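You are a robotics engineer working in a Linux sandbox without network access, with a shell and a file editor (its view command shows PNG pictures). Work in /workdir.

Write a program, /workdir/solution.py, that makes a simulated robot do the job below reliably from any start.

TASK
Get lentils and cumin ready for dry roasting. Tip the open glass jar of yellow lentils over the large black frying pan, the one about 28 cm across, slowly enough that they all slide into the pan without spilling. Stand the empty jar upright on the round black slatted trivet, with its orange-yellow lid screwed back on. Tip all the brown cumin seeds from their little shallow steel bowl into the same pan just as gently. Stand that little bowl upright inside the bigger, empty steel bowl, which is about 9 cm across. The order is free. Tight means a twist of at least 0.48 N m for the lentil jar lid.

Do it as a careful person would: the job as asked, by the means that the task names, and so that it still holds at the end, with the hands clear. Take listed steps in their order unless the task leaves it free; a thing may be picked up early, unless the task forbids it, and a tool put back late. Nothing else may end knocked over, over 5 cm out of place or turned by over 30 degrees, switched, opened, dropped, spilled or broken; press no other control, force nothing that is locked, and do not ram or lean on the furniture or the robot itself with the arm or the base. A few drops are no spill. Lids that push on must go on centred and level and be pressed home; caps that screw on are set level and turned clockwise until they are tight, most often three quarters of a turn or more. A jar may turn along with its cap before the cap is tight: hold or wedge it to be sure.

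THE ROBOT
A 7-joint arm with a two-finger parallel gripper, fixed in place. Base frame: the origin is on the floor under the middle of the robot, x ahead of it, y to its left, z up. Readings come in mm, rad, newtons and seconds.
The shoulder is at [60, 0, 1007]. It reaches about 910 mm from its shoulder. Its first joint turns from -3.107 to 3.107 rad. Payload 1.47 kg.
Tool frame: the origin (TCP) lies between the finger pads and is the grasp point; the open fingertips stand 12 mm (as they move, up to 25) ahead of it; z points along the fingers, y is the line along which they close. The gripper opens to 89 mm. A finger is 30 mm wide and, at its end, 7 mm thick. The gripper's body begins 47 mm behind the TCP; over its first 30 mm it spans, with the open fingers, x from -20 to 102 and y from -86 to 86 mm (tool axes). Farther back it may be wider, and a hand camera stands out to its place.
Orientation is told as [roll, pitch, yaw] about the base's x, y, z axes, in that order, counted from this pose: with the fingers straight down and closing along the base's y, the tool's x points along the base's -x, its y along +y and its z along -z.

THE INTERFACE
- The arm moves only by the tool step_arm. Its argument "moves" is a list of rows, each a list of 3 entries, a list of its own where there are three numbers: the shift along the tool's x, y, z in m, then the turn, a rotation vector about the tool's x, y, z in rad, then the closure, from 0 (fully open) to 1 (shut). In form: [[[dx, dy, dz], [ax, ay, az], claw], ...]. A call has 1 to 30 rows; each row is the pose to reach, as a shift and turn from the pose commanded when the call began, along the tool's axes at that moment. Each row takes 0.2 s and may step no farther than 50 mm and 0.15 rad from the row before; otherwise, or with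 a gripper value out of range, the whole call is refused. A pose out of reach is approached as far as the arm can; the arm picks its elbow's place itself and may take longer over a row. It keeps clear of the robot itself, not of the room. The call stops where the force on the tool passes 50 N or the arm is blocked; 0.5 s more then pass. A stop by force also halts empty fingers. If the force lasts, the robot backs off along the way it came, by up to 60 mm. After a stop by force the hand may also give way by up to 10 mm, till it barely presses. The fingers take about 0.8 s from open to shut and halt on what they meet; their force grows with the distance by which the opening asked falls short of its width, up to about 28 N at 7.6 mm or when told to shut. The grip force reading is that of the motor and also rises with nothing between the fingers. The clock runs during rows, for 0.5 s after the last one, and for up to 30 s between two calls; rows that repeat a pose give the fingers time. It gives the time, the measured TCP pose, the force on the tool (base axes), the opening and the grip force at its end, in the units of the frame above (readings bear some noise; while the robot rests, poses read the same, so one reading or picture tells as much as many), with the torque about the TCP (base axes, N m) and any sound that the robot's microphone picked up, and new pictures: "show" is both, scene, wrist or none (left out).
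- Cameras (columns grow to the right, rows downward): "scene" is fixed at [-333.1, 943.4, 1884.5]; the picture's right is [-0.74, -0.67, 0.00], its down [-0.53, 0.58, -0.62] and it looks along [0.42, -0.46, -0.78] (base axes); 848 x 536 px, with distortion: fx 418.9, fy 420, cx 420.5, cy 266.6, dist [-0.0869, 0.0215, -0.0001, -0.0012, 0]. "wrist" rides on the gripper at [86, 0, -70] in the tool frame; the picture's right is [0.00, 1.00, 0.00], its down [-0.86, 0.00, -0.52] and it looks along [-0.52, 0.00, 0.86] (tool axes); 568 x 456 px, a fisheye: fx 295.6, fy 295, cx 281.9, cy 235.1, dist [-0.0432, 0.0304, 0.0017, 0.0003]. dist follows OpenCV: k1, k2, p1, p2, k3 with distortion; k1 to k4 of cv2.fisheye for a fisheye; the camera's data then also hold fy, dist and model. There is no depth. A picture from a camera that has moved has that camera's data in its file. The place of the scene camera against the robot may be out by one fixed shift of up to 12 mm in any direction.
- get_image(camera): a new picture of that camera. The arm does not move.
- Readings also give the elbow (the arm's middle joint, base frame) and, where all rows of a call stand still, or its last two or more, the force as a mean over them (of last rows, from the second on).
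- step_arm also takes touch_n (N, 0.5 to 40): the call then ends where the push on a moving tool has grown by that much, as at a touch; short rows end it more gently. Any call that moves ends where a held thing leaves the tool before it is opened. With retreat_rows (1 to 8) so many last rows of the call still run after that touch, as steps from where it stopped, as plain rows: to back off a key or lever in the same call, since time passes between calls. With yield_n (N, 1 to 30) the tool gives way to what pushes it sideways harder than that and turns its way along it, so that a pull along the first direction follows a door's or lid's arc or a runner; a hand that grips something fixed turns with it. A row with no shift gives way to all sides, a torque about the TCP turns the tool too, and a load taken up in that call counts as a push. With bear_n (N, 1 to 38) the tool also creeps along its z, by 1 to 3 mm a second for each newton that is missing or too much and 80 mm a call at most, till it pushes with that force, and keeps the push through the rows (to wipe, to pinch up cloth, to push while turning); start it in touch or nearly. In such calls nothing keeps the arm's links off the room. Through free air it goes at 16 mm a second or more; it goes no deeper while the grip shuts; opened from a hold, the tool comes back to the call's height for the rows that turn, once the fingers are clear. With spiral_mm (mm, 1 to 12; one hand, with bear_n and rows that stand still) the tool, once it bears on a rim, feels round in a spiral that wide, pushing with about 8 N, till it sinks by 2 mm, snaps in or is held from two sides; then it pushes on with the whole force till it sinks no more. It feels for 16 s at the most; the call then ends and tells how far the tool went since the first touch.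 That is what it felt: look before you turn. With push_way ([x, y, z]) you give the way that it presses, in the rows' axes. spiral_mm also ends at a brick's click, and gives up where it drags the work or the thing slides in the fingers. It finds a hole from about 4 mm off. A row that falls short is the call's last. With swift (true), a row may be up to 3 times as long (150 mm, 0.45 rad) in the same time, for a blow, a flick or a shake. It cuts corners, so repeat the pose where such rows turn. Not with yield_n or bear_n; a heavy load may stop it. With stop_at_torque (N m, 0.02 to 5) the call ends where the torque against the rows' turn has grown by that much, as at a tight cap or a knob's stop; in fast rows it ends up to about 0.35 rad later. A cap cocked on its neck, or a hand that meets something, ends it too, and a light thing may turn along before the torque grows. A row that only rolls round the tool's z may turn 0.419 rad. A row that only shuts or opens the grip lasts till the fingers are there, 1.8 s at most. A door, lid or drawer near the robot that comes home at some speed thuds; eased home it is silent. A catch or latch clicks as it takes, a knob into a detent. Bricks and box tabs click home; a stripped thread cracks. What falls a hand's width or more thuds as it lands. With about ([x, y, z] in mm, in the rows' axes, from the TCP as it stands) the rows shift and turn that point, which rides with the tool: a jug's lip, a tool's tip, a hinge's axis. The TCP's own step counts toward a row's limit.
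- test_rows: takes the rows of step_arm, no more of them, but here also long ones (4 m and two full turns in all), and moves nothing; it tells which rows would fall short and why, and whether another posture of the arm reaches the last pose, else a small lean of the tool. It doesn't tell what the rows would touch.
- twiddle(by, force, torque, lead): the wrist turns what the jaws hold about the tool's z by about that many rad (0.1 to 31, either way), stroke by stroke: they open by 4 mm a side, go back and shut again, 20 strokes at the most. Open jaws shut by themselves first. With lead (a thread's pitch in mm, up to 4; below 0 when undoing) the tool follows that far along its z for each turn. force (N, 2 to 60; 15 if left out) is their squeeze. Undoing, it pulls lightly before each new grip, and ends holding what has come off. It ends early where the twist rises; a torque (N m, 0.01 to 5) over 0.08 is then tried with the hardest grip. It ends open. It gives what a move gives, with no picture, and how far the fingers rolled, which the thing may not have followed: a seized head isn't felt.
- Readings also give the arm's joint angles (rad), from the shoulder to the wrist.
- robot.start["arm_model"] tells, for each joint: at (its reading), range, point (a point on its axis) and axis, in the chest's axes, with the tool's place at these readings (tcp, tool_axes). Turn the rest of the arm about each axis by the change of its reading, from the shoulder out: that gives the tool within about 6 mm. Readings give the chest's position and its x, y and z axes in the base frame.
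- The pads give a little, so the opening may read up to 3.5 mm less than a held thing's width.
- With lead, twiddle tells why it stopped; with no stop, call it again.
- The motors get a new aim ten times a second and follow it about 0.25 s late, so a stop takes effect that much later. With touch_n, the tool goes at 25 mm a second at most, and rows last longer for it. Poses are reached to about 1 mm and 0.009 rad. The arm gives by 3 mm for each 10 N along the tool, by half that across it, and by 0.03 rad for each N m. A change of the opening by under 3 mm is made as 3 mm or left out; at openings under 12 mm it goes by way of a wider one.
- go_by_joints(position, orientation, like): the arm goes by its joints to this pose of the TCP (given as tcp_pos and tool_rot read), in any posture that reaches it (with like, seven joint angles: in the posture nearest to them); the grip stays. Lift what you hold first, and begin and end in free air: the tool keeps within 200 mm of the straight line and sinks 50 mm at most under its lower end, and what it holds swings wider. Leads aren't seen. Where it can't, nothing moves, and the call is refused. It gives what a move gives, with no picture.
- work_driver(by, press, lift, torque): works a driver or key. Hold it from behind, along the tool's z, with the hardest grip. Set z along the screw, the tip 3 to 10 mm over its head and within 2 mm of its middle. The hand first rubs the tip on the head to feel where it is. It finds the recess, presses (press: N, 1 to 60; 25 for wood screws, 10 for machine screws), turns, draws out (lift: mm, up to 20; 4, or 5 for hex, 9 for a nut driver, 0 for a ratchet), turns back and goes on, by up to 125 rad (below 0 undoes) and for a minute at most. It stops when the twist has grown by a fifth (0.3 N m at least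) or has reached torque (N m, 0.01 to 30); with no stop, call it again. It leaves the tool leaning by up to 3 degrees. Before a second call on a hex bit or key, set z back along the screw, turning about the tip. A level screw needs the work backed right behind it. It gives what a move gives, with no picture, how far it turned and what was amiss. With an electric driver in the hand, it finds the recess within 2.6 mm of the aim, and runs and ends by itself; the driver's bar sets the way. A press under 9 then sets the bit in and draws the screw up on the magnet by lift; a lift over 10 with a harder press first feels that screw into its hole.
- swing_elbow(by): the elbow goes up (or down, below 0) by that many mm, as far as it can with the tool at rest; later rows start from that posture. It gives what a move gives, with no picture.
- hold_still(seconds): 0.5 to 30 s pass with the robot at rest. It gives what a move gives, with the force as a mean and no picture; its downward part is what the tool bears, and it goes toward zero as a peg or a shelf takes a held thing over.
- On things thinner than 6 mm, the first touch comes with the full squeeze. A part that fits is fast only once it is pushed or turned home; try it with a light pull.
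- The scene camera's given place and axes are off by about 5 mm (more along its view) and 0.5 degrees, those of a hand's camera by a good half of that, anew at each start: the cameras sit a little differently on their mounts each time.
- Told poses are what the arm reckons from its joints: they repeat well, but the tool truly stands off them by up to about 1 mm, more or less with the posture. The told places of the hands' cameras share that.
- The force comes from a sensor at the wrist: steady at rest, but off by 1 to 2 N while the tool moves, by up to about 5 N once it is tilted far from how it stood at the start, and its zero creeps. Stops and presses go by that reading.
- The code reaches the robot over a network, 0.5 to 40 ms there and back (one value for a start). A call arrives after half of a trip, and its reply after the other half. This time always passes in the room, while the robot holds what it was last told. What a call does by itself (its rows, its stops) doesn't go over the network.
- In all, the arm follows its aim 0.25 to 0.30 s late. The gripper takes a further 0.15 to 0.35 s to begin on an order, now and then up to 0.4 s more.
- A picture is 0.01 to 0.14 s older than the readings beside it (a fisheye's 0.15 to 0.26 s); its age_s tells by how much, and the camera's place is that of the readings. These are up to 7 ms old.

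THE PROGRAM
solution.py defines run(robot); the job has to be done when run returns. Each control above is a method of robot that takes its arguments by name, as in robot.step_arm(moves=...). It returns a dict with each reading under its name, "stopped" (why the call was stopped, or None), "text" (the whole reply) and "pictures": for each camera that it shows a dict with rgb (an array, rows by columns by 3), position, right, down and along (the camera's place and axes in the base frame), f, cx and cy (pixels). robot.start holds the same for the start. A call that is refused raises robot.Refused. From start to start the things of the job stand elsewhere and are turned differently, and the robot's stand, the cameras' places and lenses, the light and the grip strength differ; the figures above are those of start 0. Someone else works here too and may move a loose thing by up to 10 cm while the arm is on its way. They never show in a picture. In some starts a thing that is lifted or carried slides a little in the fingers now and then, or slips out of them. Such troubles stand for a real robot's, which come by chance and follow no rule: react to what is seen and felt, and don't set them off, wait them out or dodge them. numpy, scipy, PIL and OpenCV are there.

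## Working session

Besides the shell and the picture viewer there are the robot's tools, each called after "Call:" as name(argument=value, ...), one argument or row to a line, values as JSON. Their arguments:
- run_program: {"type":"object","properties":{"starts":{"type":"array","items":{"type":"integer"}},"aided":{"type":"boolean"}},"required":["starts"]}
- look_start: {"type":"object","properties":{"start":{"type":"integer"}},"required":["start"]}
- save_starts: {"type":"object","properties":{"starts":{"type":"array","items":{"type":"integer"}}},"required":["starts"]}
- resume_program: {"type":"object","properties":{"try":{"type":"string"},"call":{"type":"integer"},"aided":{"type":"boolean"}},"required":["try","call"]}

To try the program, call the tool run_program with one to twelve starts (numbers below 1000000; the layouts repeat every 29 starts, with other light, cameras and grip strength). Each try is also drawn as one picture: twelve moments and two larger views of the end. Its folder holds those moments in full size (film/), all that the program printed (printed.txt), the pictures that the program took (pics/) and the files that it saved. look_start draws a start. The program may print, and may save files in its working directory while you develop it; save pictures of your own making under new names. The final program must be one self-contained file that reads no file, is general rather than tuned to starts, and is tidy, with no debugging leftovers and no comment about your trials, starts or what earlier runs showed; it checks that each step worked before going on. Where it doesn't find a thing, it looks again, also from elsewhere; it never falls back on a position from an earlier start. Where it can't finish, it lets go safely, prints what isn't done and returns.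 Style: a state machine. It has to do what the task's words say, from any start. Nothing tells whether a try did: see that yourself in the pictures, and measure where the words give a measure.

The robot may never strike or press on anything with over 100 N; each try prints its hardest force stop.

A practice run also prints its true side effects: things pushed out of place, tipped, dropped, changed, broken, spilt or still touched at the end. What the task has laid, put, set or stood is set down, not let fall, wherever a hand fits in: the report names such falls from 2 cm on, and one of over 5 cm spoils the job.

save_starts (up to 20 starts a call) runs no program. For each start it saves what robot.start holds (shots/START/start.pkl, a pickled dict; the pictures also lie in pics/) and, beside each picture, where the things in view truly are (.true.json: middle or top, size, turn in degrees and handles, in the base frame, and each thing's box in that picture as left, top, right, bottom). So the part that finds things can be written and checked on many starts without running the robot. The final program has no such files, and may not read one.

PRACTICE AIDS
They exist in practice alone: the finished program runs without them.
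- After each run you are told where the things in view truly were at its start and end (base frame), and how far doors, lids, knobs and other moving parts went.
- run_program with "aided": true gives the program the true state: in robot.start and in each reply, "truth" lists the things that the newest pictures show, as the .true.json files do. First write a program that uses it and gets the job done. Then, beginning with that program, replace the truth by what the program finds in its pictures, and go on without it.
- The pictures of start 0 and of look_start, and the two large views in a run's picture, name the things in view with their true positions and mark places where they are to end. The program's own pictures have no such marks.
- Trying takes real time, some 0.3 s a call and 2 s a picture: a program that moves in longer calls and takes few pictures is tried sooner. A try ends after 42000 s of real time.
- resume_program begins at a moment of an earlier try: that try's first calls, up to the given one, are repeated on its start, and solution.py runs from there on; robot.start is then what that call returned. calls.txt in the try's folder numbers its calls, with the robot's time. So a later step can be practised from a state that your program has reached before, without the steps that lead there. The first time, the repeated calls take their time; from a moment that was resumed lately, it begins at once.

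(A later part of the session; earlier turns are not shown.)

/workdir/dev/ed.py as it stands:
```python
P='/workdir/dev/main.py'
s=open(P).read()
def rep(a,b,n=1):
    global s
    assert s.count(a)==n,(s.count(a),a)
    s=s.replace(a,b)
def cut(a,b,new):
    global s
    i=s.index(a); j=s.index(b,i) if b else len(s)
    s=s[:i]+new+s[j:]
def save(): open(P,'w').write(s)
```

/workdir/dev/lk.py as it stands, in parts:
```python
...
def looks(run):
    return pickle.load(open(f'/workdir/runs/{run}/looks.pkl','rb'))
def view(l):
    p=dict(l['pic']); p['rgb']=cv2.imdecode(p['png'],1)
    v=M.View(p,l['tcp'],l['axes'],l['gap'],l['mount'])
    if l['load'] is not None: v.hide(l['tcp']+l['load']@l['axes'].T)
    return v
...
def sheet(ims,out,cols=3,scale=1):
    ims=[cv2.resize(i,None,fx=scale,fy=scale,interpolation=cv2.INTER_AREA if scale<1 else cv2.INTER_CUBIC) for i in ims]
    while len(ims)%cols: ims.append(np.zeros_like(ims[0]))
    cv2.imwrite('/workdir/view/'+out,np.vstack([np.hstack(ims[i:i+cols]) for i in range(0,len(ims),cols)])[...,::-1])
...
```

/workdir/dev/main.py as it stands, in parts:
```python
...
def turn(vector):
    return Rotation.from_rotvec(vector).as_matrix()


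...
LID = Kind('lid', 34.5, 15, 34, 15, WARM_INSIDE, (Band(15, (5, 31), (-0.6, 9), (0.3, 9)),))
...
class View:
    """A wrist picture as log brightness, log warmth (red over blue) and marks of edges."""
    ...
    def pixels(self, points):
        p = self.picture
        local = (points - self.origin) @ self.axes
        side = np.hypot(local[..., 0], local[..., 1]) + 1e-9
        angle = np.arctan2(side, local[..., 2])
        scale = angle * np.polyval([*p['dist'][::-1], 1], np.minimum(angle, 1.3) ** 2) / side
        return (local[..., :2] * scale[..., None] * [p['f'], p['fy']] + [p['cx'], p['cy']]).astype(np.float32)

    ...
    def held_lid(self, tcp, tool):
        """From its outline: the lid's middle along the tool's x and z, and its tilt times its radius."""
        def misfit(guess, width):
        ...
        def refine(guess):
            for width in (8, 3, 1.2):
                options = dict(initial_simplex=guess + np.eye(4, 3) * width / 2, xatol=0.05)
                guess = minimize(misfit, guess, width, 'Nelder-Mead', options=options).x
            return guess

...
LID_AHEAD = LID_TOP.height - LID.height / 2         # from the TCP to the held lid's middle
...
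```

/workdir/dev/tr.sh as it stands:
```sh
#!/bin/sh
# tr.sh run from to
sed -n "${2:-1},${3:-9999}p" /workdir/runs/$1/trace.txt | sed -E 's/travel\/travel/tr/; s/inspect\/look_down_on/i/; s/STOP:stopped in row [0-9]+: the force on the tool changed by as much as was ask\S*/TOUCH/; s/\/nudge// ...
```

Call:
run_program(
  starts=[96,58,61,62,63,64,66,68,69,72,73,74],
  aided=true,
)

```text
start 96: the program ran to its end; ended at 451 s after 231 calls; force stops 0; side effects: none; picture: runs/053_start96/film.png
truly, at the start (base frame, mm): lentil jar middle [484.0, 343.0, 976.0], turned -59.0 degrees; frying pan middle [8.0, 769.0, 958.0], turned 135.0 degrees; trivet middle [596.0, 190.0, 924.0], turned -174.0 degrees; cumin bowl middle [263.0, 615.0, 926.0], turned 145.0 degrees; steel serving bowl middle [191.0, 531.0, 935.0], turned 116.0 degrees; lentil jar lid middle [332.0, 403.0, 922.0], turned -45.0 degrees
truly, at the end (base frame, mm): lentil jar middle [594.0, 191.0, 994.0], turned -134.0 degrees; frying pan middle [8.0, 769.0, 958.0], turned 135.0 degrees; trivet middle [596.0, 190.0, 924.0], turned -174.0 degrees; cumin bowl middle [187.0, 532.0, 930.0], turned 153.0 degrees; steel serving bowl middle [194.0, 530.0, 935.0], turned 116.0 degrees; lentil jar lid middle [594.0, 191.0, 1052.0], turned -33.0 degrees; garam masala cup middle [649.0, 436.0, 937.0], turned -45.0 degrees; salt cup middle [706.0, 407.0, 937.0], turned -45.0 degrees; spare spice cup middle [703.0, 471.0, 937.0], turned -45.0 degrees; round spice box middle [703.0, 471.0, 943.0], turned -45.0 degrees; ground coriander cup middle [647.0, 500.0, 937.0], turned -45.0 degrees; turmeric cup middle [760.0, 441.0, 937.0], turned -45.0 degrees
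truly, parts that move: top right drawer unit pan drawer slides from 0 (shut) to 475 (open) mm: 0 at the start, 0 to 0 on the way, 0 at the end; front right knob turns from 0 (shut) to 180 (open) degrees: 0 at the start, 0 to 0 on the way, 0 at the end; front right coil turns from 0 (shut) to 100 (open) degrees: -0 at the start, -0 to -0 on the way, -0 at the end; back right knob turns from 0 (shut) to 180 (open) degrees: 0 at the start, 0 to 0 on the way, 0 at the end; back left knob turns from 0 (shut) to 180 (open) degrees: 0 at the start, 0 to 0 on the way, 0 at the end
The lid took 0.62 N m.
The job is done.

start 58: the program ran to its end; ended at 410 s after 210 calls; force stops 0; side effects: none; picture: runs/053_start58/film.png
truly, at the start (base frame, mm): lentil jar middle [518.0, 303.0, 976.0], turned 55.0 degrees; frying pan middle [9.0, 699.0, 958.0], turned 135.0 degrees; trivet middle [660.0, 101.0, 924.0], turned 138.0 degrees; cumin bowl middle [337.0, 467.0, 926.0], turned -135.0 degrees; steel serving bowl middle [191.0, 390.0, 935.0], turned 42.0 degrees; lentil jar lid middle [332.0, 332.0, 922.0], turned -45.0 degrees
truly, at the end (base frame, mm): lentil jar middle [661.0, 102.0, 994.0], turned -23.0 degrees; frying pan middle [9.0, 699.0, 958.0], turned 135.0 degrees; trivet middle [660.0, 101.0, 924.0], turned 138.0 degrees; cumin bowl middle [186.0, 392.0, 930.0], turned -124.0 degrees; steel serving bowl middle [192.0, 390.0, 935.0], turned 42.0 degrees; lentil jar lid middle [661.0, 102.0, 1052.0], turned -36.0 degrees; salt cup middle [706.0, 336.0, 937.0], turned -45.0 degrees; garam masala cup middle [649.0, 365.0, 937.0], turned -45.0 degrees; turmeric cup middle [760.0, 370.0, 937.0], turned -45.0 degrees; spare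 spice cup middle [704.0, 400.0, 937.0], turned -45.0 degrees; round spice box middle [704.0, 400.0, 943.0], turned -45.0 degrees; ground coriander cup middle [647.0, 429.0, 937.0], turned -45.0 degrees
truly, parts that move: top right drawer unit pan drawer slides from 0 (shut) to 475 (open) mm: 0 at the start, 0 to 0 on the way, 0 at the end; front right knob turns from 0 (shut) to 180 (open) degrees: 0 at the start, 0 to 0 on the way, 0 at the end; front right coil turns from 0 (shut) to 100 (open) degrees: -0 at the start, -0 to -0 on the way, -0 at the end; back right knob turns from 0 (shut) to 180 (open) degrees: 0 at the start, 0 to 0 on the way, 0 at the end; back left knob turns from 0 (shut) to 180 (open) degrees: 0 at the start, 0 to 0 on the way, 0 at the end
The lid took 0.62 N m.
The job is done.

start 61: the program ran to its end; ended at 442 s after 231 calls; force stops 0; side effects: none; picture: runs/053_start61/film.png
truly, at the start (base frame, mm): lentil jar middle [377.0, 359.0, 976.0], turned -60.0 degrees; frying pan middle [-62.0, 699.0, 958.0], turned 135.0 degrees; trivet middle [598.0, 98.0, 924.0], turned -107.0 degrees; cumin bowl middle [228.0, 534.0, 926.0], turned 49.0 degrees; steel serving bowl middle [120.0, 419.0, 935.0], turned 73.0 degrees; lentil jar lid middle [262.0, 332.0, 922.0], turned -45.0 degrees; dried chilli middle [289.0, 597.0, 922.0], turned -31.0 degrees
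truly, at the end (base frame, mm): lentil jar middle [598.0, 98.0, 994.0], turned -150.0 degrees; frying pan middle [-62.0, 699.0, 958.0], turned 135.0 degrees; trivet middle [598.0, 98.0, 924.0], turned -107.0 degrees; cumin bowl middle [116.0, 417.0, 930.0], turned 68.0 degrees; steel serving bowl middle [122.0, 418.0, 935.0], turned 73.0 degrees; lentil jar lid middle [598.0, 98.0, 1052.0], turned -169.0 degrees; salt cup middle [635.0, 336.0, 937.0], turned -45.0 degrees; garam masala cup middle [579.0, 365.0, 937.0], turned -45.0 degrees; turmeric cup middle [689.0, 370.0, 937.0], turned -45.0 degrees; spare spice cup middle [633.0, 400.0, 937.0], turned -45.0 degrees; round spice box middle [633.0, 400.0, 943.0], turned -45.0 degrees; ground coriander cup middle [576.0, 429.0, 937.0], turned -45.0 degrees
truly, parts that move: top right drawer unit pan drawer slides from 0 (shut) to 475 (open) mm: 0 at the start, 0 to 0 on the way, 0 at the end; front right knob turns from 0 (shut) to 180 (open) degrees: 0 at the start, 0 to 0 on the way, 0 at the end; front right coil turns from 0 (shut) to 100 (open) degrees: -0 at the start, -0 to -0 on the way, -0 at the end; back right knob turns from 0 (shut) to 180 (open) degrees: 0 at the start, 0 to 0 on the way, 0 at the end; back left knob turns from 0 (shut) to 180 (open) degrees: 0 at the start, 0 to 0 on the way, 0 at the end
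The lid took 0.62 N m.
nest_bowl: the little bowl was moved
The job is done.

start 62: the program ran to its end; ended at 499 s after 263 calls; force stops 0; side effects: none; picture: runs/053_start62/film.png
truly, at the start (base frame, mm): lentil jar middle [412.0, 263.0, 976.0], turned -49.0 degrees; frying pan middle [-27.0, 734.0, 958.0], turned 135.0 degrees; trivet middle [570.0, 164.0, 924.0], turned -125.0 degrees; cumin bowl middle [350.0, 453.0, 926.0], turned -154.0 degrees; steel serving bowl middle [175.0, 437.0, 935.0], turned 74.0 degrees; lentil jar lid middle [297.0, 368.0, 922.0], turned -45.0 degrees
truly, at the end (base frame, mm): lentil jar middle [570.0, 164.0, 994.0], turned -122.0 degrees; frying pan middle [-27.0, 734.0, 958.0], turned 135.0 degrees; trivet middle [570.0, 164.0, 924.0], turned -125.0 degrees; cumin bowl middle [169.0, 438.0, 930.0], turned -138.0 degrees; steel serving bowl middle [176.0, 436.0, 935.0], turned 74.0 degrees; lentil jar lid middle [570.0, 164.0, 1052.0], turned -94.0 degrees; garam masala cup middle [614.0, 401.0, 937.0], turned -45.0 degrees; salt cup middle [671.0, 371.0, 937.0], turned -45.0 degrees; spare spice cup middle [668.0, 435.0, 937.0], turned -45.0 degrees; round spice box middle [668.0, 435.0, 943.0], turned -45.0 degrees; ground coriander cup middle [611.0, 465.0, 937.0], turned -45.0 degrees; turmeric cup middle [725.0, 405.0, 937.0], turned -45.0 degrees
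truly, parts that move: top right drawer unit pan drawer slides from 0 (shut) to 475 (open) mm: 0 at the start, 0 to 0 on the way, 0 at the end; front right knob turns from 0 (shut) to 180 (open) degrees: 0 at the start, 0 to 0 on the way, 0 at the end; front right coil turns from 0 (shut) to 100 (open) degrees: -0 at the start, -0 to -0 on the way, -0 at the end; back right knob turns from 0 (shut) to 180 (open) degrees: 0 at the start, 0 to 0 on the way, 0 at the end; back left knob turns from 0 (shut) to 180 (open) degrees: 0 at the start, 0 to 0 on the way, 0 at the end
The lid took 0.62 N m.
The job is done.

start 63: the program ran to its end; ended at 871 s after 469 calls; force stops 0; side effects: katori was pushed out of place; cumin bowl is still touched; katori is still touched; picture: runs/053_start63/film.png
truly, at the start (base frame, mm): lentil jar middle [470.0, 391.0, 976.0], turned 64.0 degrees; frying pan middle [8.0, 769.0, 958.0], turned 135.0 degrees; trivet middle [677.0, 132.0, 924.0], turned -107.0 degrees; cumin bowl middle [395.0, 475.0, 926.0], turned 96.0 degrees; steel serving bowl middle [291.0, 567.0, 935.0], turned 127.0 degrees; lentil jar lid middle [332.0, 403.0, 922.0], turned -45.0 degrees
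truly, at the end (base frame, mm): lentil jar middle [679.0, 140.0, 994.0], turned -21.0 degrees; frying pan middle [8.0, 769.0, 958.0], turned 135.0 degrees; trivet middle [677.0, 132.0, 924.0], turned -107.0 degrees; cumin bowl middle [45.0, 308.0, 1193.0], turned 140.0 degrees; steel serving bowl middle [51.0, 311.0, 1193.0], turned 158.0 degrees
truly, parts that move: top right drawer unit pan drawer slides from 0 (shut) to 475 (open) mm: 0 at the start, 0 to 0 on the way, 0 at the end; front right knob turns from 0 (shut) to 180 (open) degrees: 0 at the start, 0 to 0 on the way, 0 at the end; front right coil turns from 0 (shut) to 100 (open) degrees: -0 at the start, -0 to -0 on the way, -0 at the end; back right knob turns from 0 (shut) to 180 (open) degrees: 0 at the start, 0 to 0 on the way, 0 at the end; back left knob turns from 0 (shut) to 180 (open) degrees: 0 at the start, 0 to 0 on the way, 0 at the end
The lid took 0.62 N m.
nest_bowl: the steel bowl is not to be seen
nest_bowl: the steel bowl is not to be seen
nest_bowl: the steel bowl is not to be seen
nest_bowl: the steel bowl is not to be seen
nest_bowl: the steel bowl is not to be seen
nest_bowl: the steel bowl is not to be seen
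nest_bowl: the steel bowl is not to be seen
Not done: the little bowl in the steel bowl.

start 64: the program ran to its end; ended at 468 s after 250 calls; force stops 0; side effects: none; picture: runs/053_start64/film.png
truly, at the start (base frame, mm): lentil jar middle [402.0, 274.0, 976.0], turned 153.0 degrees; frying pan middle [8.0, 769.0, 958.0], turned 135.0 degrees; trivet middle [677.0, 84.0, 924.0], turned 172.0 degrees; cumin bowl middle [398.0, 526.0, 926.0], turned -81.0 degrees; steel serving bowl middle [210.0, 504.0, 935.0], turned 94.0 degrees; lentil jar lid middle [332.0, 403.0, 922.0], turned -45.0 degrees
truly, at the end (base frame, mm): lentil jar middle [677.0, 85.0, 994.0], turned 57.0 degrees; frying pan middle [8.0, 769.0, 958.0], turned 135.0 degrees; trivet middle [677.0, 84.0, 924.0], turned 172.0 degrees; cumin bowl middle [206.0, 506.0, 930.0], turned -62.0 degrees; steel serving bowl middle [212.0, 504.0, 935.0], turned 93.0 degrees; lentil jar lid middle [677.0, 85.0, 1052.0], turned -105.0 degrees; salt cup middle [706.0, 407.0, 937.0], turned -45.0 degrees
truly, parts that move: front right knob turns from 0 (shut) to 180 (open) degrees: 0 at the start, 0 to 0 on the way, 0 at the end; front right coil turns from 0 (shut) to 100 (open) degrees: -0 at the start, -0 to -0 on the way, -0 at the end; back right knob turns from 0 (shut) to 180 (open) degrees: 0 at the start, 0 to 0 on the way, 0 at the end; back left knob turns from 0 (shut) to 180 (open) degrees: 0 at the start, 0 to 0 on the way, 0 at the end
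The lid took 0.62 N m.
stand_jar: the arm did not get there: stopped in row 6: the held thing left the tool; the commanded pose is now the measured one
The job is done.

start 66: the program ran to its end; ended at 605 s after 292 calls; force stops 1, the hardest at 50 N; side effects: none; picture: runs/053_start66/film.png
truly, at the start (base frame, mm): lentil jar middle [367.0, 288.0, 976.0], turned 76.0 degrees; frying pan middle [-27.0, 734.0, 958.0], turned 135.0 degrees; trivet middle [545.0, 162.0, 924.0], turned -102.0 degrees; cumin bowl middle [244.0, 553.0, 926.0], turned 123.0 degrees; steel serving bowl middle [186.0, 422.0, 935.0], turned 25.0 degrees; lentil jar lid middle [297.0, 368.0, 922.0], turned -45.0 degrees
truly, at the end (base frame, mm): lentil jar middle [546.0, 161.0, 994.0], turned 2.0 degrees; frying pan middle [-27.0, 734.0, 958.0], turned 135.0 degrees; trivet middle [545.0, 162.0, 924.0], turned -102.0 degrees; cumin bowl middle [181.0, 422.0, 930.0], turned 117.0 degrees; steel serving bowl middle [188.0, 421.0, 935.0], turned 25.0 degrees; lentil jar lid middle [546.0, 161.0, 1052.0], turned -48.0 degrees; garam masala cup middle [614.0, 401.0, 937.0], turned -45.0 degrees; salt cup middle [671.0, 371.0, 937.0], turned -45.0 degrees; spare spice cup middle [668.0, 435.0, 937.0], turned -45.0 degrees; ground coriander cup middle [611.0, 465.0, 937.0], turned -45.0 degrees; round spice box middle [668.0, 435.0, 943.0], turned -45.0 degrees
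truly, parts that move: top right drawer unit pan drawer slides from 0 (shut) to 475 (open) mm: 0 at the start, 0 to 0 on the way, 0 at the end; front right knob turns from 0 (shut) to 180 (open) degrees: 0 at the start, 0 to 0 on the way, 0 at the end; front right coil turns from 0 (shut) to 100 (open) degrees: -0 at the start, -0 to -0 on the way, -0 at the end; back right knob turns from 0 (shut) to 180 (open) degrees: 0 at the start, 0 to 0 on the way, 0 at the end; back left knob turns from 0 (shut) to 180 (open) degrees: 0 at the start, 0 to 0 on the way, 0 at the end
tighten_lid: the lid took only 0.08 N m
The lid took 0.54 N m.
The job is done.

start 68: the program ran to its end; ended at 442 s after 234 calls; force stops 0; side effects: none; picture: runs/053_start68/film.png
truly, at the start (base frame, mm): lentil jar middle [346.0, 250.0, 976.0], turned -20.0 degrees; frying pan middle [-27.0, 734.0, 958.0], turned 135.0 degrees; trivet middle [641.0, 99.0, 924.0], turned -118.0 degrees; cumin bowl middle [431.0, 383.0, 926.0], turned -159.0 degrees; steel serving bowl middle [225.0, 549.0, 935.0], turned 129.0 degrees; lentil jar lid middle [297.0, 368.0, 922.0], turned -45.0 degrees
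truly, at the end (base frame, mm): lentil jar middle [642.0, 98.0, 994.0], turned -119.0 degrees; frying pan middle [-27.0, 734.0, 958.0], turned 135.0 degrees; trivet middle [641.0, 99.0, 924.0], turned -118.0 degrees; cumin bowl middle [220.0, 549.0, 930.0], turned -121.0 degrees; steel serving bowl middle [226.0, 548.0, 935.0], turned 129.0 degrees; lentil jar lid middle [642.0, 98.0, 1052.0], turned -43.0 degrees; salt cup middle [671.0, 371.0, 937.0], turned -45.0 degrees; garam masala cup middle [614.0, 401.0, 937.0], turned -45.0 degrees; turmeric cup middle [725.0, 405.0, 937.0], turned -45.0 degrees
truly, parts that move: top right drawer unit pan drawer slides from 0 (shut) to 475 (open) mm: 0 at the start, 0 to 0 on the way, 0 at the end; front right knob turns from 0 (shut) to 180 (open) degrees: 0 at the start, 0 to 0 on the way, 0 at the end; front right coil turns from 0 (shut) to 100 (open) degrees: -0 at the start, -0 to -0 on the way, -0 at the end; back right knob turns from 0 (shut) to 180 (open) degrees: 0 at the start, 0 to 0 on the way, 0 at the end; back left knob turns from 0 (shut) to 180 (open) degrees: 0 at the start, 0 to 0 on the way, 0 at the end
The lid took 0.62 N m.
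The job is done.

start 69: the program ran to its end; ended at 472 s after 251 calls; force stops 0; side effects: none; picture: runs/053_start69/film.png
truly, at the start (base frame, mm): lentil jar middle [482.0, -19.0, 976.0], turned -101.0 degrees; frying pan middle [450.0, 588.0, 958.0], turned 90.0 degrees; trivet middle [483.0, -272.0, 924.0], turned 45.0 degrees; cumin bowl middle [562.0, 163.0, 926.0], turned -87.0 degrees; steel serving bowl middle [422.0, 209.0, 935.0], turned 167.0 degrees; lentil jar lid middle [420.0, 100.0, 922.0], turned -90.0 degrees
truly, at the end (base frame, mm): lentil jar middle [485.0, -272.0, 994.0], turned 169.0 degrees; frying pan middle [450.0, 588.0, 958.0], turned 90.0 degrees; trivet middle [483.0, -272.0, 924.0], turned 45.0 degrees; cumin bowl middle [420.0, 213.0, 930.0], turned -77.0 degrees; steel serving bowl middle [423.0, 207.0, 935.0], turned 167.0 degrees; lentil jar lid middle [485.0, -272.0, 1052.0], turned 176.0 degrees; salt cup middle [686.0, -162.0, 937.0], turned -90.0 degrees; garam masala cup middle [668.0, -101.0, 937.0], turned -90.0 degrees; turmeric cup middle [749.0, -176.0, 937.0], turned -90.0 degrees; spare spice cup middle [730.0, -115.0, 937.0], turned -90.0 degrees; round spice box middle [730.0, -115.0, 943.0], turned -90.0 degrees; ground coriander cup middle [711.0, -54.0, 937.0], turned -90.0 degrees
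truly, parts that move: top right drawer unit pan drawer slides from 0 (shut) to 475 (open) mm: 0 at the start, 0 to 0 on the way, 0 at the end; front right knob turns from 0 (shut) to 180 (open) degrees: 0 at the start, 0 to 0 on the way, 0 at the end; front right coil turns from 0 (shut) to 100 (open) degrees: -0 at the start, -0 to -0 on the way, -0 at the end; back right knob turns from 0 (shut) to 180 (open) degrees: 0 at the start, 0 to 0 on the way, 0 at the end; back left knob turns from 0 (shut) to 180 (open) degrees: 0 at the start, 0 to 0 on the way, 0 at the end
The lid took 0.55 N m.
nest_bowl: the fingers missed the little bowl
The job is done.

start 72: the program ran to its end; ended at 421 s after 209 calls; force stops 0; side effects: none; picture: runs/053_start72/film.png
truly, at the start (base frame, mm): lentil jar middle [555.0, 366.0, 976.0], turned -9.0 degrees; frying pan middle [44.0, 734.0, 958.0], turned 135.0 degrees; trivet middle [721.0, 36.0, 924.0], turned -111.0 degrees; cumin bowl middle [449.0, 465.0, 926.0], turned 0.0 degrees; steel serving bowl middle [239.0, 447.0, 935.0], turned -39.0 degrees; lentil jar lid middle [368.0, 368.0, 922.0], turned -45.0 degrees
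truly, at the end (base frame, mm): lentil jar middle [722.0, 35.0, 994.0], turned -102.0 degrees; frying pan middle [44.0, 734.0, 958.0], turned 135.0 degrees; trivet middle [721.0, 36.0, 924.0], turned -111.0 degrees; cumin bowl middle [234.0, 447.0, 930.0], turned 24.0 degrees; steel serving bowl middle [241.0, 445.0, 935.0], turned -38.0 degrees; lentil jar lid middle [722.0, 35.0, 1052.0], turned -79.0 degrees; salt cup middle [741.0, 371.0, 937.0], turned -45.0 degrees
truly, parts that move: top right drawer unit pan drawer slides from 0 (shut) to 475 (open) mm: 0 at the start, 0 to 0 on the way, 0 at the end; front right knob turns from 0 (shut) to 180 (open) degrees: 0 at the start, 0 to 0 on the way, 0 at the end; front right coil turns from 0 (shut) to 100 (open) degrees: -0 at the start, -0 to -0 on the way, -0 at the end; back right knob turns from 0 (shut) to 180 (open) degrees: 0 at the start, 0 to 0 on the way, 0 at the end; back left knob turns from 0 (shut) to 180 (open) degrees: 0 at the start, 0 to 0 on the way, 0 at the end
The lid took 0.60 N m.
The job is done.

start 73: the program ran to its end; ended at 422 s after 221 calls; force stops 0; side effects: none; picture: runs/053_start73/film.png
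truly, at the start (base frame, mm): lentil jar middle [496.0, 330.0, 976.0], turned 69.0 degrees; frying pan middle [9.0, 769.0, 958.0], turned 135.0 degrees; trivet middle [629.0, 190.0, 924.0], turned -30.0 degrees; cumin bowl middle [191.0, 471.0, 926.0], turned -83.0 degrees; steel serving bowl middle [253.0, 577.0, 935.0], turned 24.0 degrees; lentil jar lid middle [332.0, 403.0, 922.0], turned -45.0 degrees
truly, at the end (base frame, mm): lentil jar middle [630.0, 190.0, 994.0], turned 1.0 degrees; frying pan middle [9.0, 769.0, 958.0], turned 135.0 degrees; trivet middle [629.0, 190.0, 924.0], turned -30.0 degrees; cumin bowl middle [249.0, 579.0, 930.0], turned -90.0 degrees; steel serving bowl middle [255.0, 576.0, 935.0], turned 25.0 degrees; lentil jar lid middle [630.0, 190.0, 1052.0], turned -34.0 degrees; salt cup middle [706.0, 406.0, 937.0], turned -45.0 degrees; garam masala cup middle [649.0, 436.0, 937.0], turned -45.0 degrees; spare spice cup middle [704.0, 470.0, 937.0], turned -45.0 degrees; turmeric cup middle [760.0, 440.0, 937.0], turned -45.0 degrees; round spice box middle [704.0, 470.0, 943.0], turned -45.0 degrees; ground coriander cup middle [647.0, 500.0, 937.0], turned -45.0 degrees
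truly, parts that move: top right drawer unit pan drawer slides from 0 (shut) to 475 (open) mm: 0 at the start, 0 to 0 on the way, 0 at the end; front right knob turns from 0 (shut) to 180 (open) degrees: 0 at the start, 0 to 0 on the way, 0 at the end; front right coil turns from 0 (shut) to 100 (open) degrees: -0 at the start, -0 to -0 on the way, -0 at the end; back right knob turns from 0 (shut) to 180 (open) degrees: 0 at the start, 0 to 0 on the way, 0 at the end; back left knob turns from 0 (shut) to 180 (open) degrees: 0 at the start, 0 to 0 on the way, 0 at the end
The lid took 0.62 N m.
The job is done.

start 74: the program ran to its end; ended at 436 s after 229 calls; force stops 0; side effects: none; picture: runs/053_start74/film.png
truly, at the start (base frame, mm): lentil jar middle [444.0, 468.0, 976.0], turned -126.0 degrees; frying pan middle [44.0, 734.0, 958.0], turned 135.0 degrees; trivet middle [692.0, 68.0, 924.0], turned 159.0 degrees; cumin bowl middle [337.0, 540.0, 926.0], turned 38.0 degrees; steel serving bowl middle [265.0, 415.0, 935.0], turned -46.0 degrees
truly, at the end (base frame, mm): lentil jar middle [692.0, 67.0, 994.0], turned 136.0 degrees; frying pan middle [44.0, 734.0, 958.0], turned 135.0 degrees; trivet middle [692.0, 68.0, 924.0], turned 159.0 degrees; cumin bowl middle [260.0, 415.0, 930.0], turned 45.0 degrees; steel serving bowl middle [267.0, 413.0, 935.0], turned -45.0 degrees; lentil jar lid middle [692.0, 67.0, 1052.0], turned -160.0 degrees; salt cup middle [741.0, 371.0, 937.0], turned -45.0 degrees; garam masala cup middle [685.0, 401.0, 937.0], turned -45.0 degrees
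truly, parts that move: top right drawer unit pan drawer slides from 0 (shut) to 475 (open) mm: 0 at the start, 0 to 0 on the way, 0 at the end; front right knob turns from 0 (shut) to 180 (open) degrees: 0 at the start, 0 to 0 on the way, 0 at the end; front right coil turns from 0 (shut) to 100 (open) degrees: -0 at the start, -0 to -0 on the way, -0 at the end; back right knob turns from 0 (shut) to 180 (open) degrees: 0 at the start, 0 to 0 on the way, 0 at the end; back left knob turns from 0 (shut) to 180 (open) degrees: 0 at the start, 0 to 0 on the way, 0 at the end
The lid took 0.62 N m.
The job is done.
```

```bash
cd /workdir; f() { grep -n "$2" runs/$1/trace.txt | head -1 | cut -d: -f1; }; g() { sed -E 's/ q\[[^]]*\]//'; }; n=$(f 053_start63 nest_bowl/take); W=230 sh dev/tr.sh 053_start63 $n $((n+24)) | g; echo; n=$(f 053_start69 nest_bowl/take); W=230 sh dev/tr.sh 053_start69 $((n-2)) $((n+12)) | g; echo;  n=$(f 053_start61 nest_bowl/take); W=230 sh dev/tr.sh 053_start61 $((n-2)) $((n+8)) | g
```

```text
197 407s nest_bowl/take/travel/go [411.8,459.0,1089.4] F[-0.1,0.0,-0.0] T0.01 g88.8   | 
198 409s nest_bowl/take/travel/go [411.0,458.8,1013.1] F[0.1,0.4,-0.5] T0.01 g88.8   | 
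199 look nest_bowl/take/still_at/look 
200 410s nest_bowl/take/set_gap [411.0,458.8,1013.2] F[0.0,0.1,-0.2] T0.01 g28.4   | 
201 414s nest_bowl/take/go [413.1,459.1,952.0] F[0.2,0.0,0.0] T0.01 g28.4   | 
202 415s nest_bowl/take/set_gap [412.7,459.4,954.0] F[-0.3,-0.1,1.3] T0.05 g9.2   | cumin [391,474,927] y95 t2
203 416s nest_bowl/take [412.8,459.4,954.0] F[-0.8,-0.3,2.6] T0.05 g8.8   | 
204 418s nest_bowl/stand_on/carry/lift_to/go [413.2,459.1,1007.7] F[0.0,0.1,-0.2] T0.0 g8.0   | cumin [393,472,977] y94 t11
205 421s nest_bowl/stand_on/carry/go [308.3,560.7,1008.3] F[0.1,0.4,-0.4] T0.0 g7.6   | cumin [286,569,978] y106 t11
206 look nest_bowl/stand_on/still_at/look 
207 422s nest_bowl/stand_on/lower/go [308.2,560.8,1009.3] F[0.2,0.3,-0.4] T0.0 g7.6   | 
208 423s nest_bowl/stand_on/lower/touch_down [308.2,560.8,1009.2] F[0.1,0.1,-0.4] T0.0 g7.6   | 
209 429s nest_bowl/stand_on/lower/touch_down [307.9,561.0,964.1] F[-0.3,0.0,0.2] T0.01 g8.0 TOUCH  | cumin [285,570,934] y106 t11
210 430s nest_bowl/stand_on/lower/touch_down [308.1,561.2,964.0] F[0.1,-0.2,1.3] T0.0 g8.0   | 
211 431s nest_bowl/stand_on/let_go/set_gap [308.0,561.3,962.7] F[-0.0,-0.1,0.9] T0.01 g12.8   | cumin [287,570,931] y107 t4
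212 434s nest_bowl/stand_on/let_go/go [307.6,560.8,1022.7] F[0.2,0.4,-1.0] T0.01 g12.8   | cumin [287,569,990] y106 t8; steel [292,568,993] y126 t3
213 435s nest_bowl/stand_on/let_go/set_gap [308.4,561.6,1023.2] F[0.1,0.1,-1.0] T0.01 g88.4   | cumin [323,556,1003] y106 t8; steel [328,554,1006] y126 t3
214 437s nest_bowl/stands_on/i/travel/rise [307.9,561.3,1089.4] F[0.1,-0.1,-1.4] T0.0 g88.8   | cumin [323,556,1069] y106 t8; steel [328,554,1073] y126 t3
215 438s nest_bowl/stands_on/i/travel/go [270.1,515.2,1093.9] F[-0.1,0.2,-1.0] T0.01 g88.8   | cumin [287,514,1074] y112 t24; steel [291,511,1077] y131 t22
216 look nest_bowl/stands_on/i/look 
217 440s nest_bowl/find/i/travel/go [269.3,514.8,1090.2] F[-0.2,0.1,-0.9] T0.0 g88.8   | cumin [286,514,1070] y112 t23; steel [291,510,1073] y131 t21
218 look nest_bowl/find/i/look 
219 443s nest_bowl/find/sweep/travel/go [17.7,471.0,1230.5] F[-0.4,0.4,-0.9] T-0.01 g88.8   | cumin [33,481,1212] y142 t34; steel [39,480,1215] y160 t32
220 look nest_bowl/find/sweep/look 
221 446s nest_bowl/find/sweep/travel/go [332.0,387.1,1229.8] F[0.3,0.1,-1.0] T-0.03 g88.8   | cumin [350,385,1211] y102 t34; steel [354,380,1214] y120 t33

207 408s nest_bowl/find/i/travel/go [507.2,164.3,1089.5] F[0.1,0.1,0.2] T-0.03 g88.8   | 
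208 look nest_bowl/find/i/look 
209 410s nest_bowl/take/travel/go [569.2,159.7,1090.2] F[-0.3,0.0,0.4] T0.01 g88.8   | 
210 412s nest_bowl/take/travel/go [568.8,158.4,1012.4] F[-0.1,0.0,-0.1] T0.0 g88.8   | 
211 look nest_bowl/take/still_at/look 
212 414s nest_bowl/take/set_gap [569.3,158.5,1012.7] F[-0.2,-0.0,0.1] T0.01 g28.3   | 
213 417s nest_bowl/take/go [569.2,158.6,952.2] F[0.1,0.3,0.3] T0.0 g28.3   | cumin [549,253,926] y-84 t0
214 418s nest_bowl/take/set_gap [569.2,158.6,952.2] F[0.1,0.3,0.2] T0.01 g0.0   | 
215 420s nest_bowl/take [569.2,158.6,952.2] F[0.1,0.3,0.2] T0.01 g0.0   | 
216 421s recover/set_gap [569.2,158.6,952.2] F[0.1,0.3,0.2] T0.0 g10.0   | 
217 424s recover/rise [569.8,158.5,1089.8] F[-0.1,0.1,0.1] T0.01 g10.0   | 
218 426s recover/set_gap [569.7,158.9,1089.9] F[-0.2,0.2,0.1] T0.0 g88.8   | 
219 428s nest_bowl/stands_on/i/travel/go [374.2,180.3,1093.6] F[-1.1,-0.1,-0.1] T-0.03 g88.8   | 
220 look nest_bowl/stands_on/i/look 
221 430s nest_bowl/find/i/travel/go [373.1,180.0,1090.9] F[-0.6,0.1,-0.1] T-0.02 g88.8   | 

191 387s nest_bowl/find/i/travel/go [200.6,479.1,1089.8] F[0.4,0.3,0.1] T-0.01 g88.4   | 
192 look nest_bowl/find/i/look 
193 389s nest_bowl/take/travel/go [242.0,526.4,1089.9] F[0.0,0.0,0.5] T-0.01 g88.4   | 
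194 391s nest_bowl/take/travel/go [241.9,526.1,1012.0] F[0.0,0.3,0.1] T-0.01 g88.4   | cumin [263,469,926] y51 t0
195 look nest_bowl/take/still_at/look 
196 392s recover/set_gap [241.9,526.2,1012.1] F[-0.1,0.1,0.2] T-0.01 g88.4   | cumin [273,455,926] y51 t0
197 394s recover/rise [242.3,525.9,1090.2] F[-0.1,-0.1,0.1] T-0.01 g88.4   | 
198 395s recover/set_gap [242.3,525.9,1090.3] F[0.0,-0.2,0.1] T-0.01 g88.4   | 
199 397s nest_bowl/stands_on/i/travel/go [112.8,360.9,1093.4] F[0.0,-0.5,-0.1] T-0.01 g88.4   | 
200 look nest_bowl/stands_on/i/look 
201 398s nest_bowl/find/i/travel/go [112.0,361.5,1090.5] F[-0.2,-0.2,0.1] T-0.02 g88.4   | 
```

```bash
cd /workdir; f() { grep -n "$2" runs/$1/trace.txt | head -1 | cut -d: -f1; }; g() { sed -E 's/ q\[[^]]*\]//; s/tighten_lid\/press_and_twist/pt/; s/STOP:stopped in row/S/'; }; n=$(f 053_start66 cap_jar/screw_lid); W=260 sh dev/tr.sh 053_start66 $((n-4)) $((n+75)) | g | grep -v "bear_down" | cut -c1-170
```

```text
108 209s cap_jar/seat_lid/touch_down [417.5,404.5,1059.1] F[-0.1,0.3,0.5] T0.01 g68.8 TOUCH  | lid [418,405,1046] y-174 t0
109 210s cap_jar/seat_lid/touch_down [417.6,404.5,1058.4] F[0.1,0.2,0.8] T0.01 g68.8   | 
110 211s cap_jar/seat_lid/touch_down [417.6,404.6,1058.1] F[0.0,0.6,0.4] T0.01 g68.8 TOUCH  | 
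111 213s cap_jar/seat_lid/touch_down [417.6,404.6,1058.0] F[0.2,0.6,2.2] T0.02 g68.8   | 
112 214s cap_jar/screw_lid/set_gap [417.6,404.4,1057.0] F[0.1,0.4,1.1] T0.0 g81.6   | lid [420,407,1041] y-176 t21
113 219s cap_jar/screw_lid/go [414.2,400.8,1051.1] F[-0.1,0.3,0.6] T0.01 g81.6   | lid [416,407,1041] y-175 t17
114 221s cap_jar/screw_lid/set_gap [414.2,400.9,1051.4] F[0.0,0.6,1.8] T0.01 g69.2   | lid [411,400,1040] y176 t9
115 224s cap_jar/screw_lid [414.4,400.4,1051.2] F[-1.9,-1.4,11.5] T0.1 g69.2   | jar [411,404,976] y75 t0; lid [412,403,1040] y116 t9
116 227s cap_jar/screw_lid [413.3,402.3,1051.1] F[-0.7,2.1,10.4] T0.07 g69.2   | jar [415,407,976] y65 t0; lid [414,406,1040] y56 t8
117 230s cap_jar/screw_lid [414.2,402.6,1050.8] F[-0.1,2.2,10.2] T0.09 g69.2   | jar [419,404,976] y53 t0; lid [417,404,1040] y-4 t8
118 233s cap_jar/screw_lid [415.4,402.2,1050.5] F[1.8,2.6,11.6] T0.08 g69.2   | jar [419,400,976] y44 t0; lid [418,400,1039] y-64 t7
119 236s cap_jar/screw_lid [416.6,400.4,1050.5] F[1.2,-1.3,13.4] T0.07 g69.2   | jar [415,396,976] y32 t0; lid [416,397,1039] y-124 t7
120 237s cap_jar/screw_lid [416.4,400.4,1050.6] F[2.2,0.0,8.4] T0.03 g69.2   | 
121 238s cap_jar/let_go/set_gap [416.3,400.3,1050.6] F[0.1,0.6,1.0] T0.01 g81.6   | lid [415,396,1037] y-124 t0
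122 241s cap_jar/let_go/go [415.1,401.1,1115.2] F[-0.3,0.5,0.4] T-0.01 g81.6   | 
123 242s cap_jar/let_go/set_gap [415.0,401.1,1115.3] F[-0.3,0.5,0.4] T-0.01 g88.8   | 
124 249s tighten_lid/find/i/travel/go [376.9,357.9,1090.7] F[0.5,0.3,0.7] T0.02 g88.8   | 
125 250s tighten_lid/find/i/travel/go [377.0,357.7,1089.5] F[0.2,0.3,0.5] T0.0 g88.8   | 
126 look tighten_lid/find/i/look 
127 256s pt/travel/go [416.6,395.6,1090.9] F[0.1,0.3,0.6] T0.0 g88.8   | 
128 look pt/still_at/look 
129 260s pt/go [417.5,394.7,1006.3] F[-0.0,0.3,0.3] T0.01 g88.8   | 
130 262s pt/touch_down [417.4,394.7,1006.4] F[-0.2,0.3,0.3] T0.0 g88.8   | 
131 264s pt/touch_down [416.9,394.4,997.3] F[-0.6,-0.3,1.3] T0.02 g88.8 TOUCH  | 
132 265s pt/touch_down [416.9,394.4,997.2] F[-0.3,0.1,2.6] T0.02 g88.8   | 
147 296s pt [417.2,395.1,996.0] F[-2.1,-1.8,45.6] T0.08 g88.8  ['stops so far: 1,the hardest at 50 N'] | lid [416,396,1037] y-142 t0
148 301s pt [416.5,394.7,996.0] F[-1.3,-0.4,45.4] T0.08 g88.8  ['stops so far: 1,the hardest at 50 N'] | lid [416,396,1037] y-159 t0
151 310s pt [416.0,394.5,995.8] F[-1.8,-1.9,45.5] T0.08 g88.8  ['stops so far: 1,the hardest at 50 N'] | lid [416,397,1036] y-178 t0
153 317s pt [415.5,394.7,995.4] F[-3.8,-1.9,47.3] T0.09 g88.8  ['stops so far: 1,the hardest at 50 N'] | lid [416,397,1036] y165 t0
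156 326s pt [415.0,394.8,995.2] F[-1.5,0.3,46.8] T0.08 g88.8  ['stops so far: 1,the hardest at 50 N'] | lid [416,397,1036] y147 t0
157 332s pt [414.8,395.0,995.0] F[-1.8,0.9,45.5] T0.08 g88.8  ['stops so far: 1,the hardest at 50 N'] | lid [416,397,1036] y129 t0
159 339s pt [414.6,395.5,994.8] F[-2.6,0.8,47.1] T0.08 g88.8  ['stops so far: 1,the hardest at 50 N'] | lid [416,397,1035] y111 t0
164 351s pt [414.3,395.9,994.4] F[0.8,1.8,46.4] T0.07 g88.8  ['stops so far: 1,the hardest at 50 N'] | lid [416,397,1035] y93 t0
165 357s pt [414.2,396.3,994.2] F[0.9,2.6,46.6] T0.07 g88.8  ['stops so far: 1,the hardest at 50 N'] | lid [416,397,1035] y75 t0
167 364s pt [414.3,396.4,994.3] F[1.3,2.9,45.9] T0.07 g88.8  ['stops so far: 1,the hardest at 50 N'] | lid [416,397,1035] y57 t0
168 366s pt [409.4,391.7,1004.7] F[-0.7,0.5,-0.1] T0.0 g88.8  ['stops so far: 1,the hardest at 50 N'] | 
169 366s recover/set_gap [409.3,391.7,1005.0] F[-0.5,0.5,-0.2] T0.0 g88.8  ['stops so far: 1,the hardest at 50 N'] | 
170 369s recover/rise [408.9,391.0,1089.9] F[-0.3,0.3,0.3] T0.0 g88.8  ['stops so far: 1,the hardest at 50 N'] | 
171 370s recover/set_gap [408.8,391.2,1090.0] F[-0.3,0.1,0.4] T0.0 g88.8  ['stops so far: 1,the hardest at 50 N'] | 
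172 373s tighten_lid/find/i/travel/go [379.2,353.1,1089.7] F[-0.2,0.3,0.5] T-0.01 g88.8  ['stops so far: 1,the hardest at 50 N'] | 
173 look tighten_lid/find/i/look 
174 380s pt/travel/go [417.1,394.6,1090.4] F[-0.6,0.8,0.0] T0.0 g88.8  ['stops so far: 1,the hardest at 50 N'] | 
175 look pt/still_at/look 
176 384s pt/go [417.5,394.4,1006.8] F[-0.5,0.5,0.0] T0.0 g88.8  ['stops so far: 1,the hardest at 50 N'] | 
177 385s pt/touch_down [417.5,394.4,1006.7] F[-0.4,0.6,0.0] T0.0 g88.8  ['stops so far: 1,the hardest at 50 N'] | 
178 388s pt/touch_down [417.9,394.1,995.3] F[-1.1,0.3,0.9] T0.01 g88.8 TOUCH ['stops so far: 1,the hardest at 50 N'] | 
179 389s pt/touch_down [417.9,394.1,995.2] F[-0.7,0.7,2.3] T0.01 g88.8  ['stops so far: 1,the hardest at 50 N'] | 
```

```bash
cd /workdir; g() { sed -E 's/ q\[[^]]*\]//; s/cap_jar\///'; }; grep -n "cap_jar" runs/053_start66/trace.txt | head -1 | cut -c1-20; W=200 sh dev/tr.sh 053_start66 86 110 | g; python - <<'EOF'
import sys; sys.path.insert(0,'dev')
from lk import *
ims=[]
for l in looks('053_start66'):
    if l['tag'].endswith('seat_lid/look'):
        v=view(l); f=v.held_lid(l['tcp'],l['axes']); print(l['n'],f.round(1),(l['axes'].T@(np.array(l['truth']['lid']['centre'])-l['tcp'])).round(1))
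        im=v.picture['rgb'].copy(); mid=l['tcp']+l['axes']@[f[0],0,f[1]]; ax=l['axes']@M.turn([0,f[2]/34,0])
        for h in (-7.5,7.5):
            for x,y in v.pixels(mid+(34*M.SPOKES+h*M.UP)@ax.T)[::2]: cv2.circle(im,(int(x),int(y)),1,(0,0,255),-1)
        ims.append(im[130:400,140:420])
sheet(ims,'a.png',len(ims),1.5)
EOF
```

```text
81:80 165s cap_jar/f
85 175s take/travel/go [297.0,367.0,1004.9] F[-0.3,0.1,0.1] T0.01 g88.8   | 
86 look take/still_at/look 
87 176s take/set_gap [297.4,366.7,1005.0] F[-0.2,0.3,0.5] T0.01 g82.0   | 
88 180s take/go [297.0,366.6,935.4] F[-0.2,0.1,0.4] T0.0 g82.0   | 
89 182s take/set_gap [297.0,366.6,935.6] F[-0.3,0.1,0.6] T0.0 g68.8   | 
90 183s take [297.0,366.6,935.6] F[-0.3,0.1,0.6] T0.01 g68.8   | 
91 look seat_lid/look 
92 185s seat_lid/lift_to/go [297.1,366.7,965.6] F[0.4,0.4,-0.1] T0.0 g68.8   | lid [297,367,953] y-45 t1
93 187s seat_lid/find/i/travel/rise [297.2,366.0,1089.7] F[0.0,0.5,0.2] T0.01 g68.8   | lid [297,366,1077] y-45 t1
94 193s seat_lid/find/i/travel/go [354.9,335.0,1090.3] F[0.1,0.1,0.4] T0.0 g68.8   | lid [358,339,1079] y-175 t20
95 look seat_lid/find/i/look 
96 195s seat_lid/travel/go [413.2,400.0,1090.1] F[0.1,0.1,0.5] T0.01 g68.8   | lid [413,401,1077] y-174 t1
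97 look seat_lid/look 
98 197s seat_lid/go [409.4,397.3,1061.2] F[-0.3,0.4,0.3] T0.01 g68.8   | lid [409,397,1049] y-174 t4
99 198s seat_lid/touch_down [409.3,397.3,1061.3] F[-0.2,0.3,0.4] T0.01 g68.8   | 
100 199s seat_lid/touch_down [409.7,397.6,1058.3] F[0.0,0.4,0.6] T0.01 g68.8 TOUCH  | lid [409,397,1046] y-174 t0
101 201s seat_lid/touch_down [409.8,397.8,1058.4] F[-0.9,-0.1,2.7] T0.01 g68.8   | 
102 202s seat_lid [409.8,397.8,1058.2] F[-1.0,-0.8,5.3] T0.01 g68.8   | 
103 203s seat_lid/travel/rise [410.1,397.6,1086.7] F[-0.1,0.4,0.2] T0.01 g68.8   | lid [409,397,1074] y-174 t1
104 204s seat_lid/travel/go [413.0,400.5,1090.7] F[0.1,0.5,0.5] T0.0 g68.8   | lid [413,401,1078] y-174 t4
105 look seat_lid/look 
106 206s seat_lid/go [417.6,404.5,1070.5] F[-0.2,0.3,0.3] T0.01 g68.8   | lid [418,405,1058] y-174 t4
107 207s seat_lid/touch_down [417.6,404.5,1070.7] F[-0.2,0.1,0.3] T0.0 g68.8   | 
108 209s seat_lid/touch_down [417.5,404.5,1059.1] F[-0.1,0.3,0.5] T0.01 g68.8 TOUCH  | lid [418,405,1046] y-174 t0
109 210s seat_lid/touch_down [417.6,404.5,1058.4] F[0.1,0.2,0.8] T0.01 g68.8   | 
91 [ 0.8 13.9  0.6] [ 0.1  1.3 13.6]
97 [4.1 9.4 3.2] [ 0.6 -0.8 13.1]
105 [-4.5 19.5 -1.1] [ 0.4 -0.3 12.7]
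```

View /workdir/view/a.png

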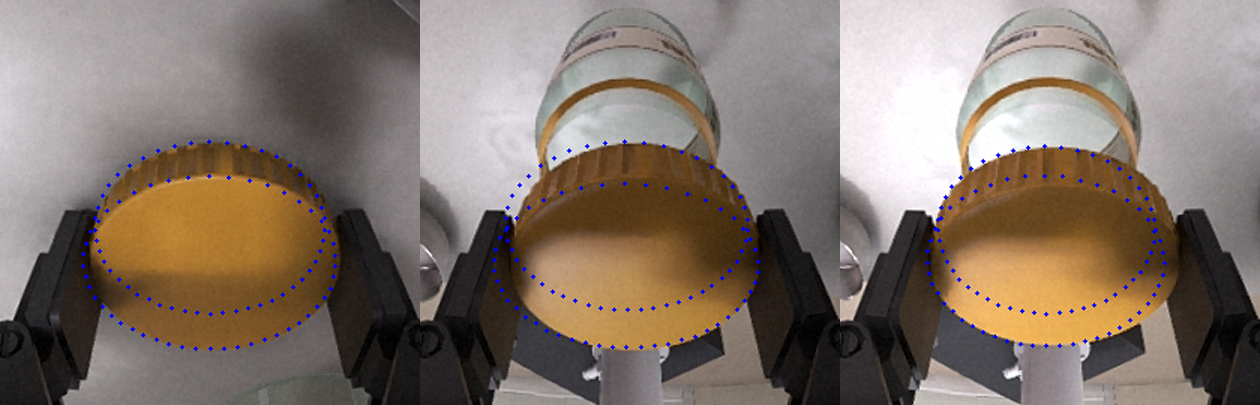

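```bash
cd /workdir; cp dev/main.py /tmp/main_old.py; cat > /tmp/e.py <<'EOF'
import sys; sys.path.insert(0,'dev')
from ed import rep,cut,save
rep('tcp + tool @ [guess[0], 0, guess[1]], tool @ turn([0, guess[2] / LID.rim, 0])','tcp + tool @ guess[:3], tool @ turn([0, guess[3] / LID.rim, 0])')
rep('np.eye(4, 3) * width / 2','np.eye(5, 4) * width / 2')
rep('''        return min((refine(np.array([0, LID_AHEAD + by, 0])) for by in (0, -10)), key=lambda fit: misfit(fit, 1.2))
''','''        fits = [refine(np.array([0, 0, LID_AHEAD + by, 0])) for by in (0, -10)]
        return min(fits, key=lambda fit: misfit(fit, 1.2))[[0, 2, 3]]
''')
save()
EOF
python /tmp/e.py; cat > /tmp/h.py <<'EOF'
import sys,glob; sys.path.insert(0,'dev'); sys.path.insert(0,'/tmp')
from lk import *
import main_old as O, time
from multiprocessing import Pool
def one(d):
  run=d.split('/')[1]; out=[]; first=None
  for l in looks(run):
    if not l['tag'].endswith('seat_lid/look') or 'lid' not in l['truth']: continue
    v=view(l); a=O.View.held_lid(v,l['tcp'],l['axes']); b=v.held_lid(l['tcp'],l['axes'])
    tr=l['axes'].T@(np.array(l['truth']['lid']['centre'])-l['tcp'])
    if l['tcp'][2]<945: first=(a,b); continue
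    if first is None: continue
    z=np.array([0,13,0]); t=np.array([tr[0],tr[2]-13,l['truth']['lid']['tilt']*0.6])
    out.append((run,l['n'],a-(first[0]+z)/2,b-(first[1]+z)/2,t,b-first[1]))
  return out
if __name__=='__main__':
  R=sum(Pool(4).map(one,sorted(glob.glob('runs/04[2-7]_*/looks.pkl')+glob.glob('runs/05*/looks.pkl'))),[])
  print(len(R))
  for k in (2,3,5):
    E=np.array([r[k][:2]-r[4][:2] for r in R]); print(k,E.mean(0).round(2),E.std(0).round(2),np.abs(E).max(0).round(1),np.std([r[k][2] for r in R if r[4][2]<1.5]).round(2))
  for r in R:
    if max(np.abs(r[2]).max(),np.abs(r[3]).max(),np.abs(r[4]).max())>1.7: print(r[0],r[1],*[x.round(1) for x in r[2:5]])
EOF
time python /tmp/h.py
```

```text
51
2 [-0.16  0.35] [1.12 1.24] [5.3 6.4] 0.55
3 [-0.17  0.37] [0.67 0.59] [1.9 1.6] 0.33
5 [ 0.02 -0.21] [0.83 0.64] [2.1 1.6] 0.38
042_start22 83 [-1.9  0.8 -0.4] [-1.4  0.2  0. ] [-0.3  0.1  0. ]
042_start26 83 [ 1.9  1.8 -0.3] [2.2 1.4 0.1] [2.3 0.9 0. ]
042_start26 91 [ 1.4  2.9 -0.7] [2.2 1.8 0.3] [2.1 1.3 0. ]
042_start26 99 [ 2.4  1.8 -0.1] [ 2.   2.3 -0.6] [2.5 0.7 0. ]
042_start26 107 [2.  1.8 0.1] [ 2.   1.9 -0. ] [2.6 0.4 0. ]
052_start100 83 [-0.7  1.7 -0.9] [-0.5  1.4 -0.7] [-0.4 -0.   0. ]
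052_start112 85 [ 0.3 -0.5 -0.2] [ 0.3 -0.5 -0.3] [ 1.8 -0.9  0. ]
052_start112 93 [ 0.9 -0.3 -0.8] [ 0.8 -0.1 -0.9] [ 2.6 -0.7  0.6]
052_start202 108 [-2.   0.7 -0.1] [-2.1  0.9 -0.2] [-1.3 -0.3  0. ]
052_start96 81 [-0.8  0.3  0.3] [-0.8  0.4  0.2] [-1.7  0.8  0. ]
053_start66 97 [ 3.7 -4.1  2.9] [0.3 0.2 0.2] [0.6 0.1 0.6]
053_start66 105 [-4.9  6.1 -1.4] [-0.1  0.2  2.6] [ 0.4 -0.3  2.4]
real	0m5.393s
user	0m9.510s
sys	0m0.746s
```

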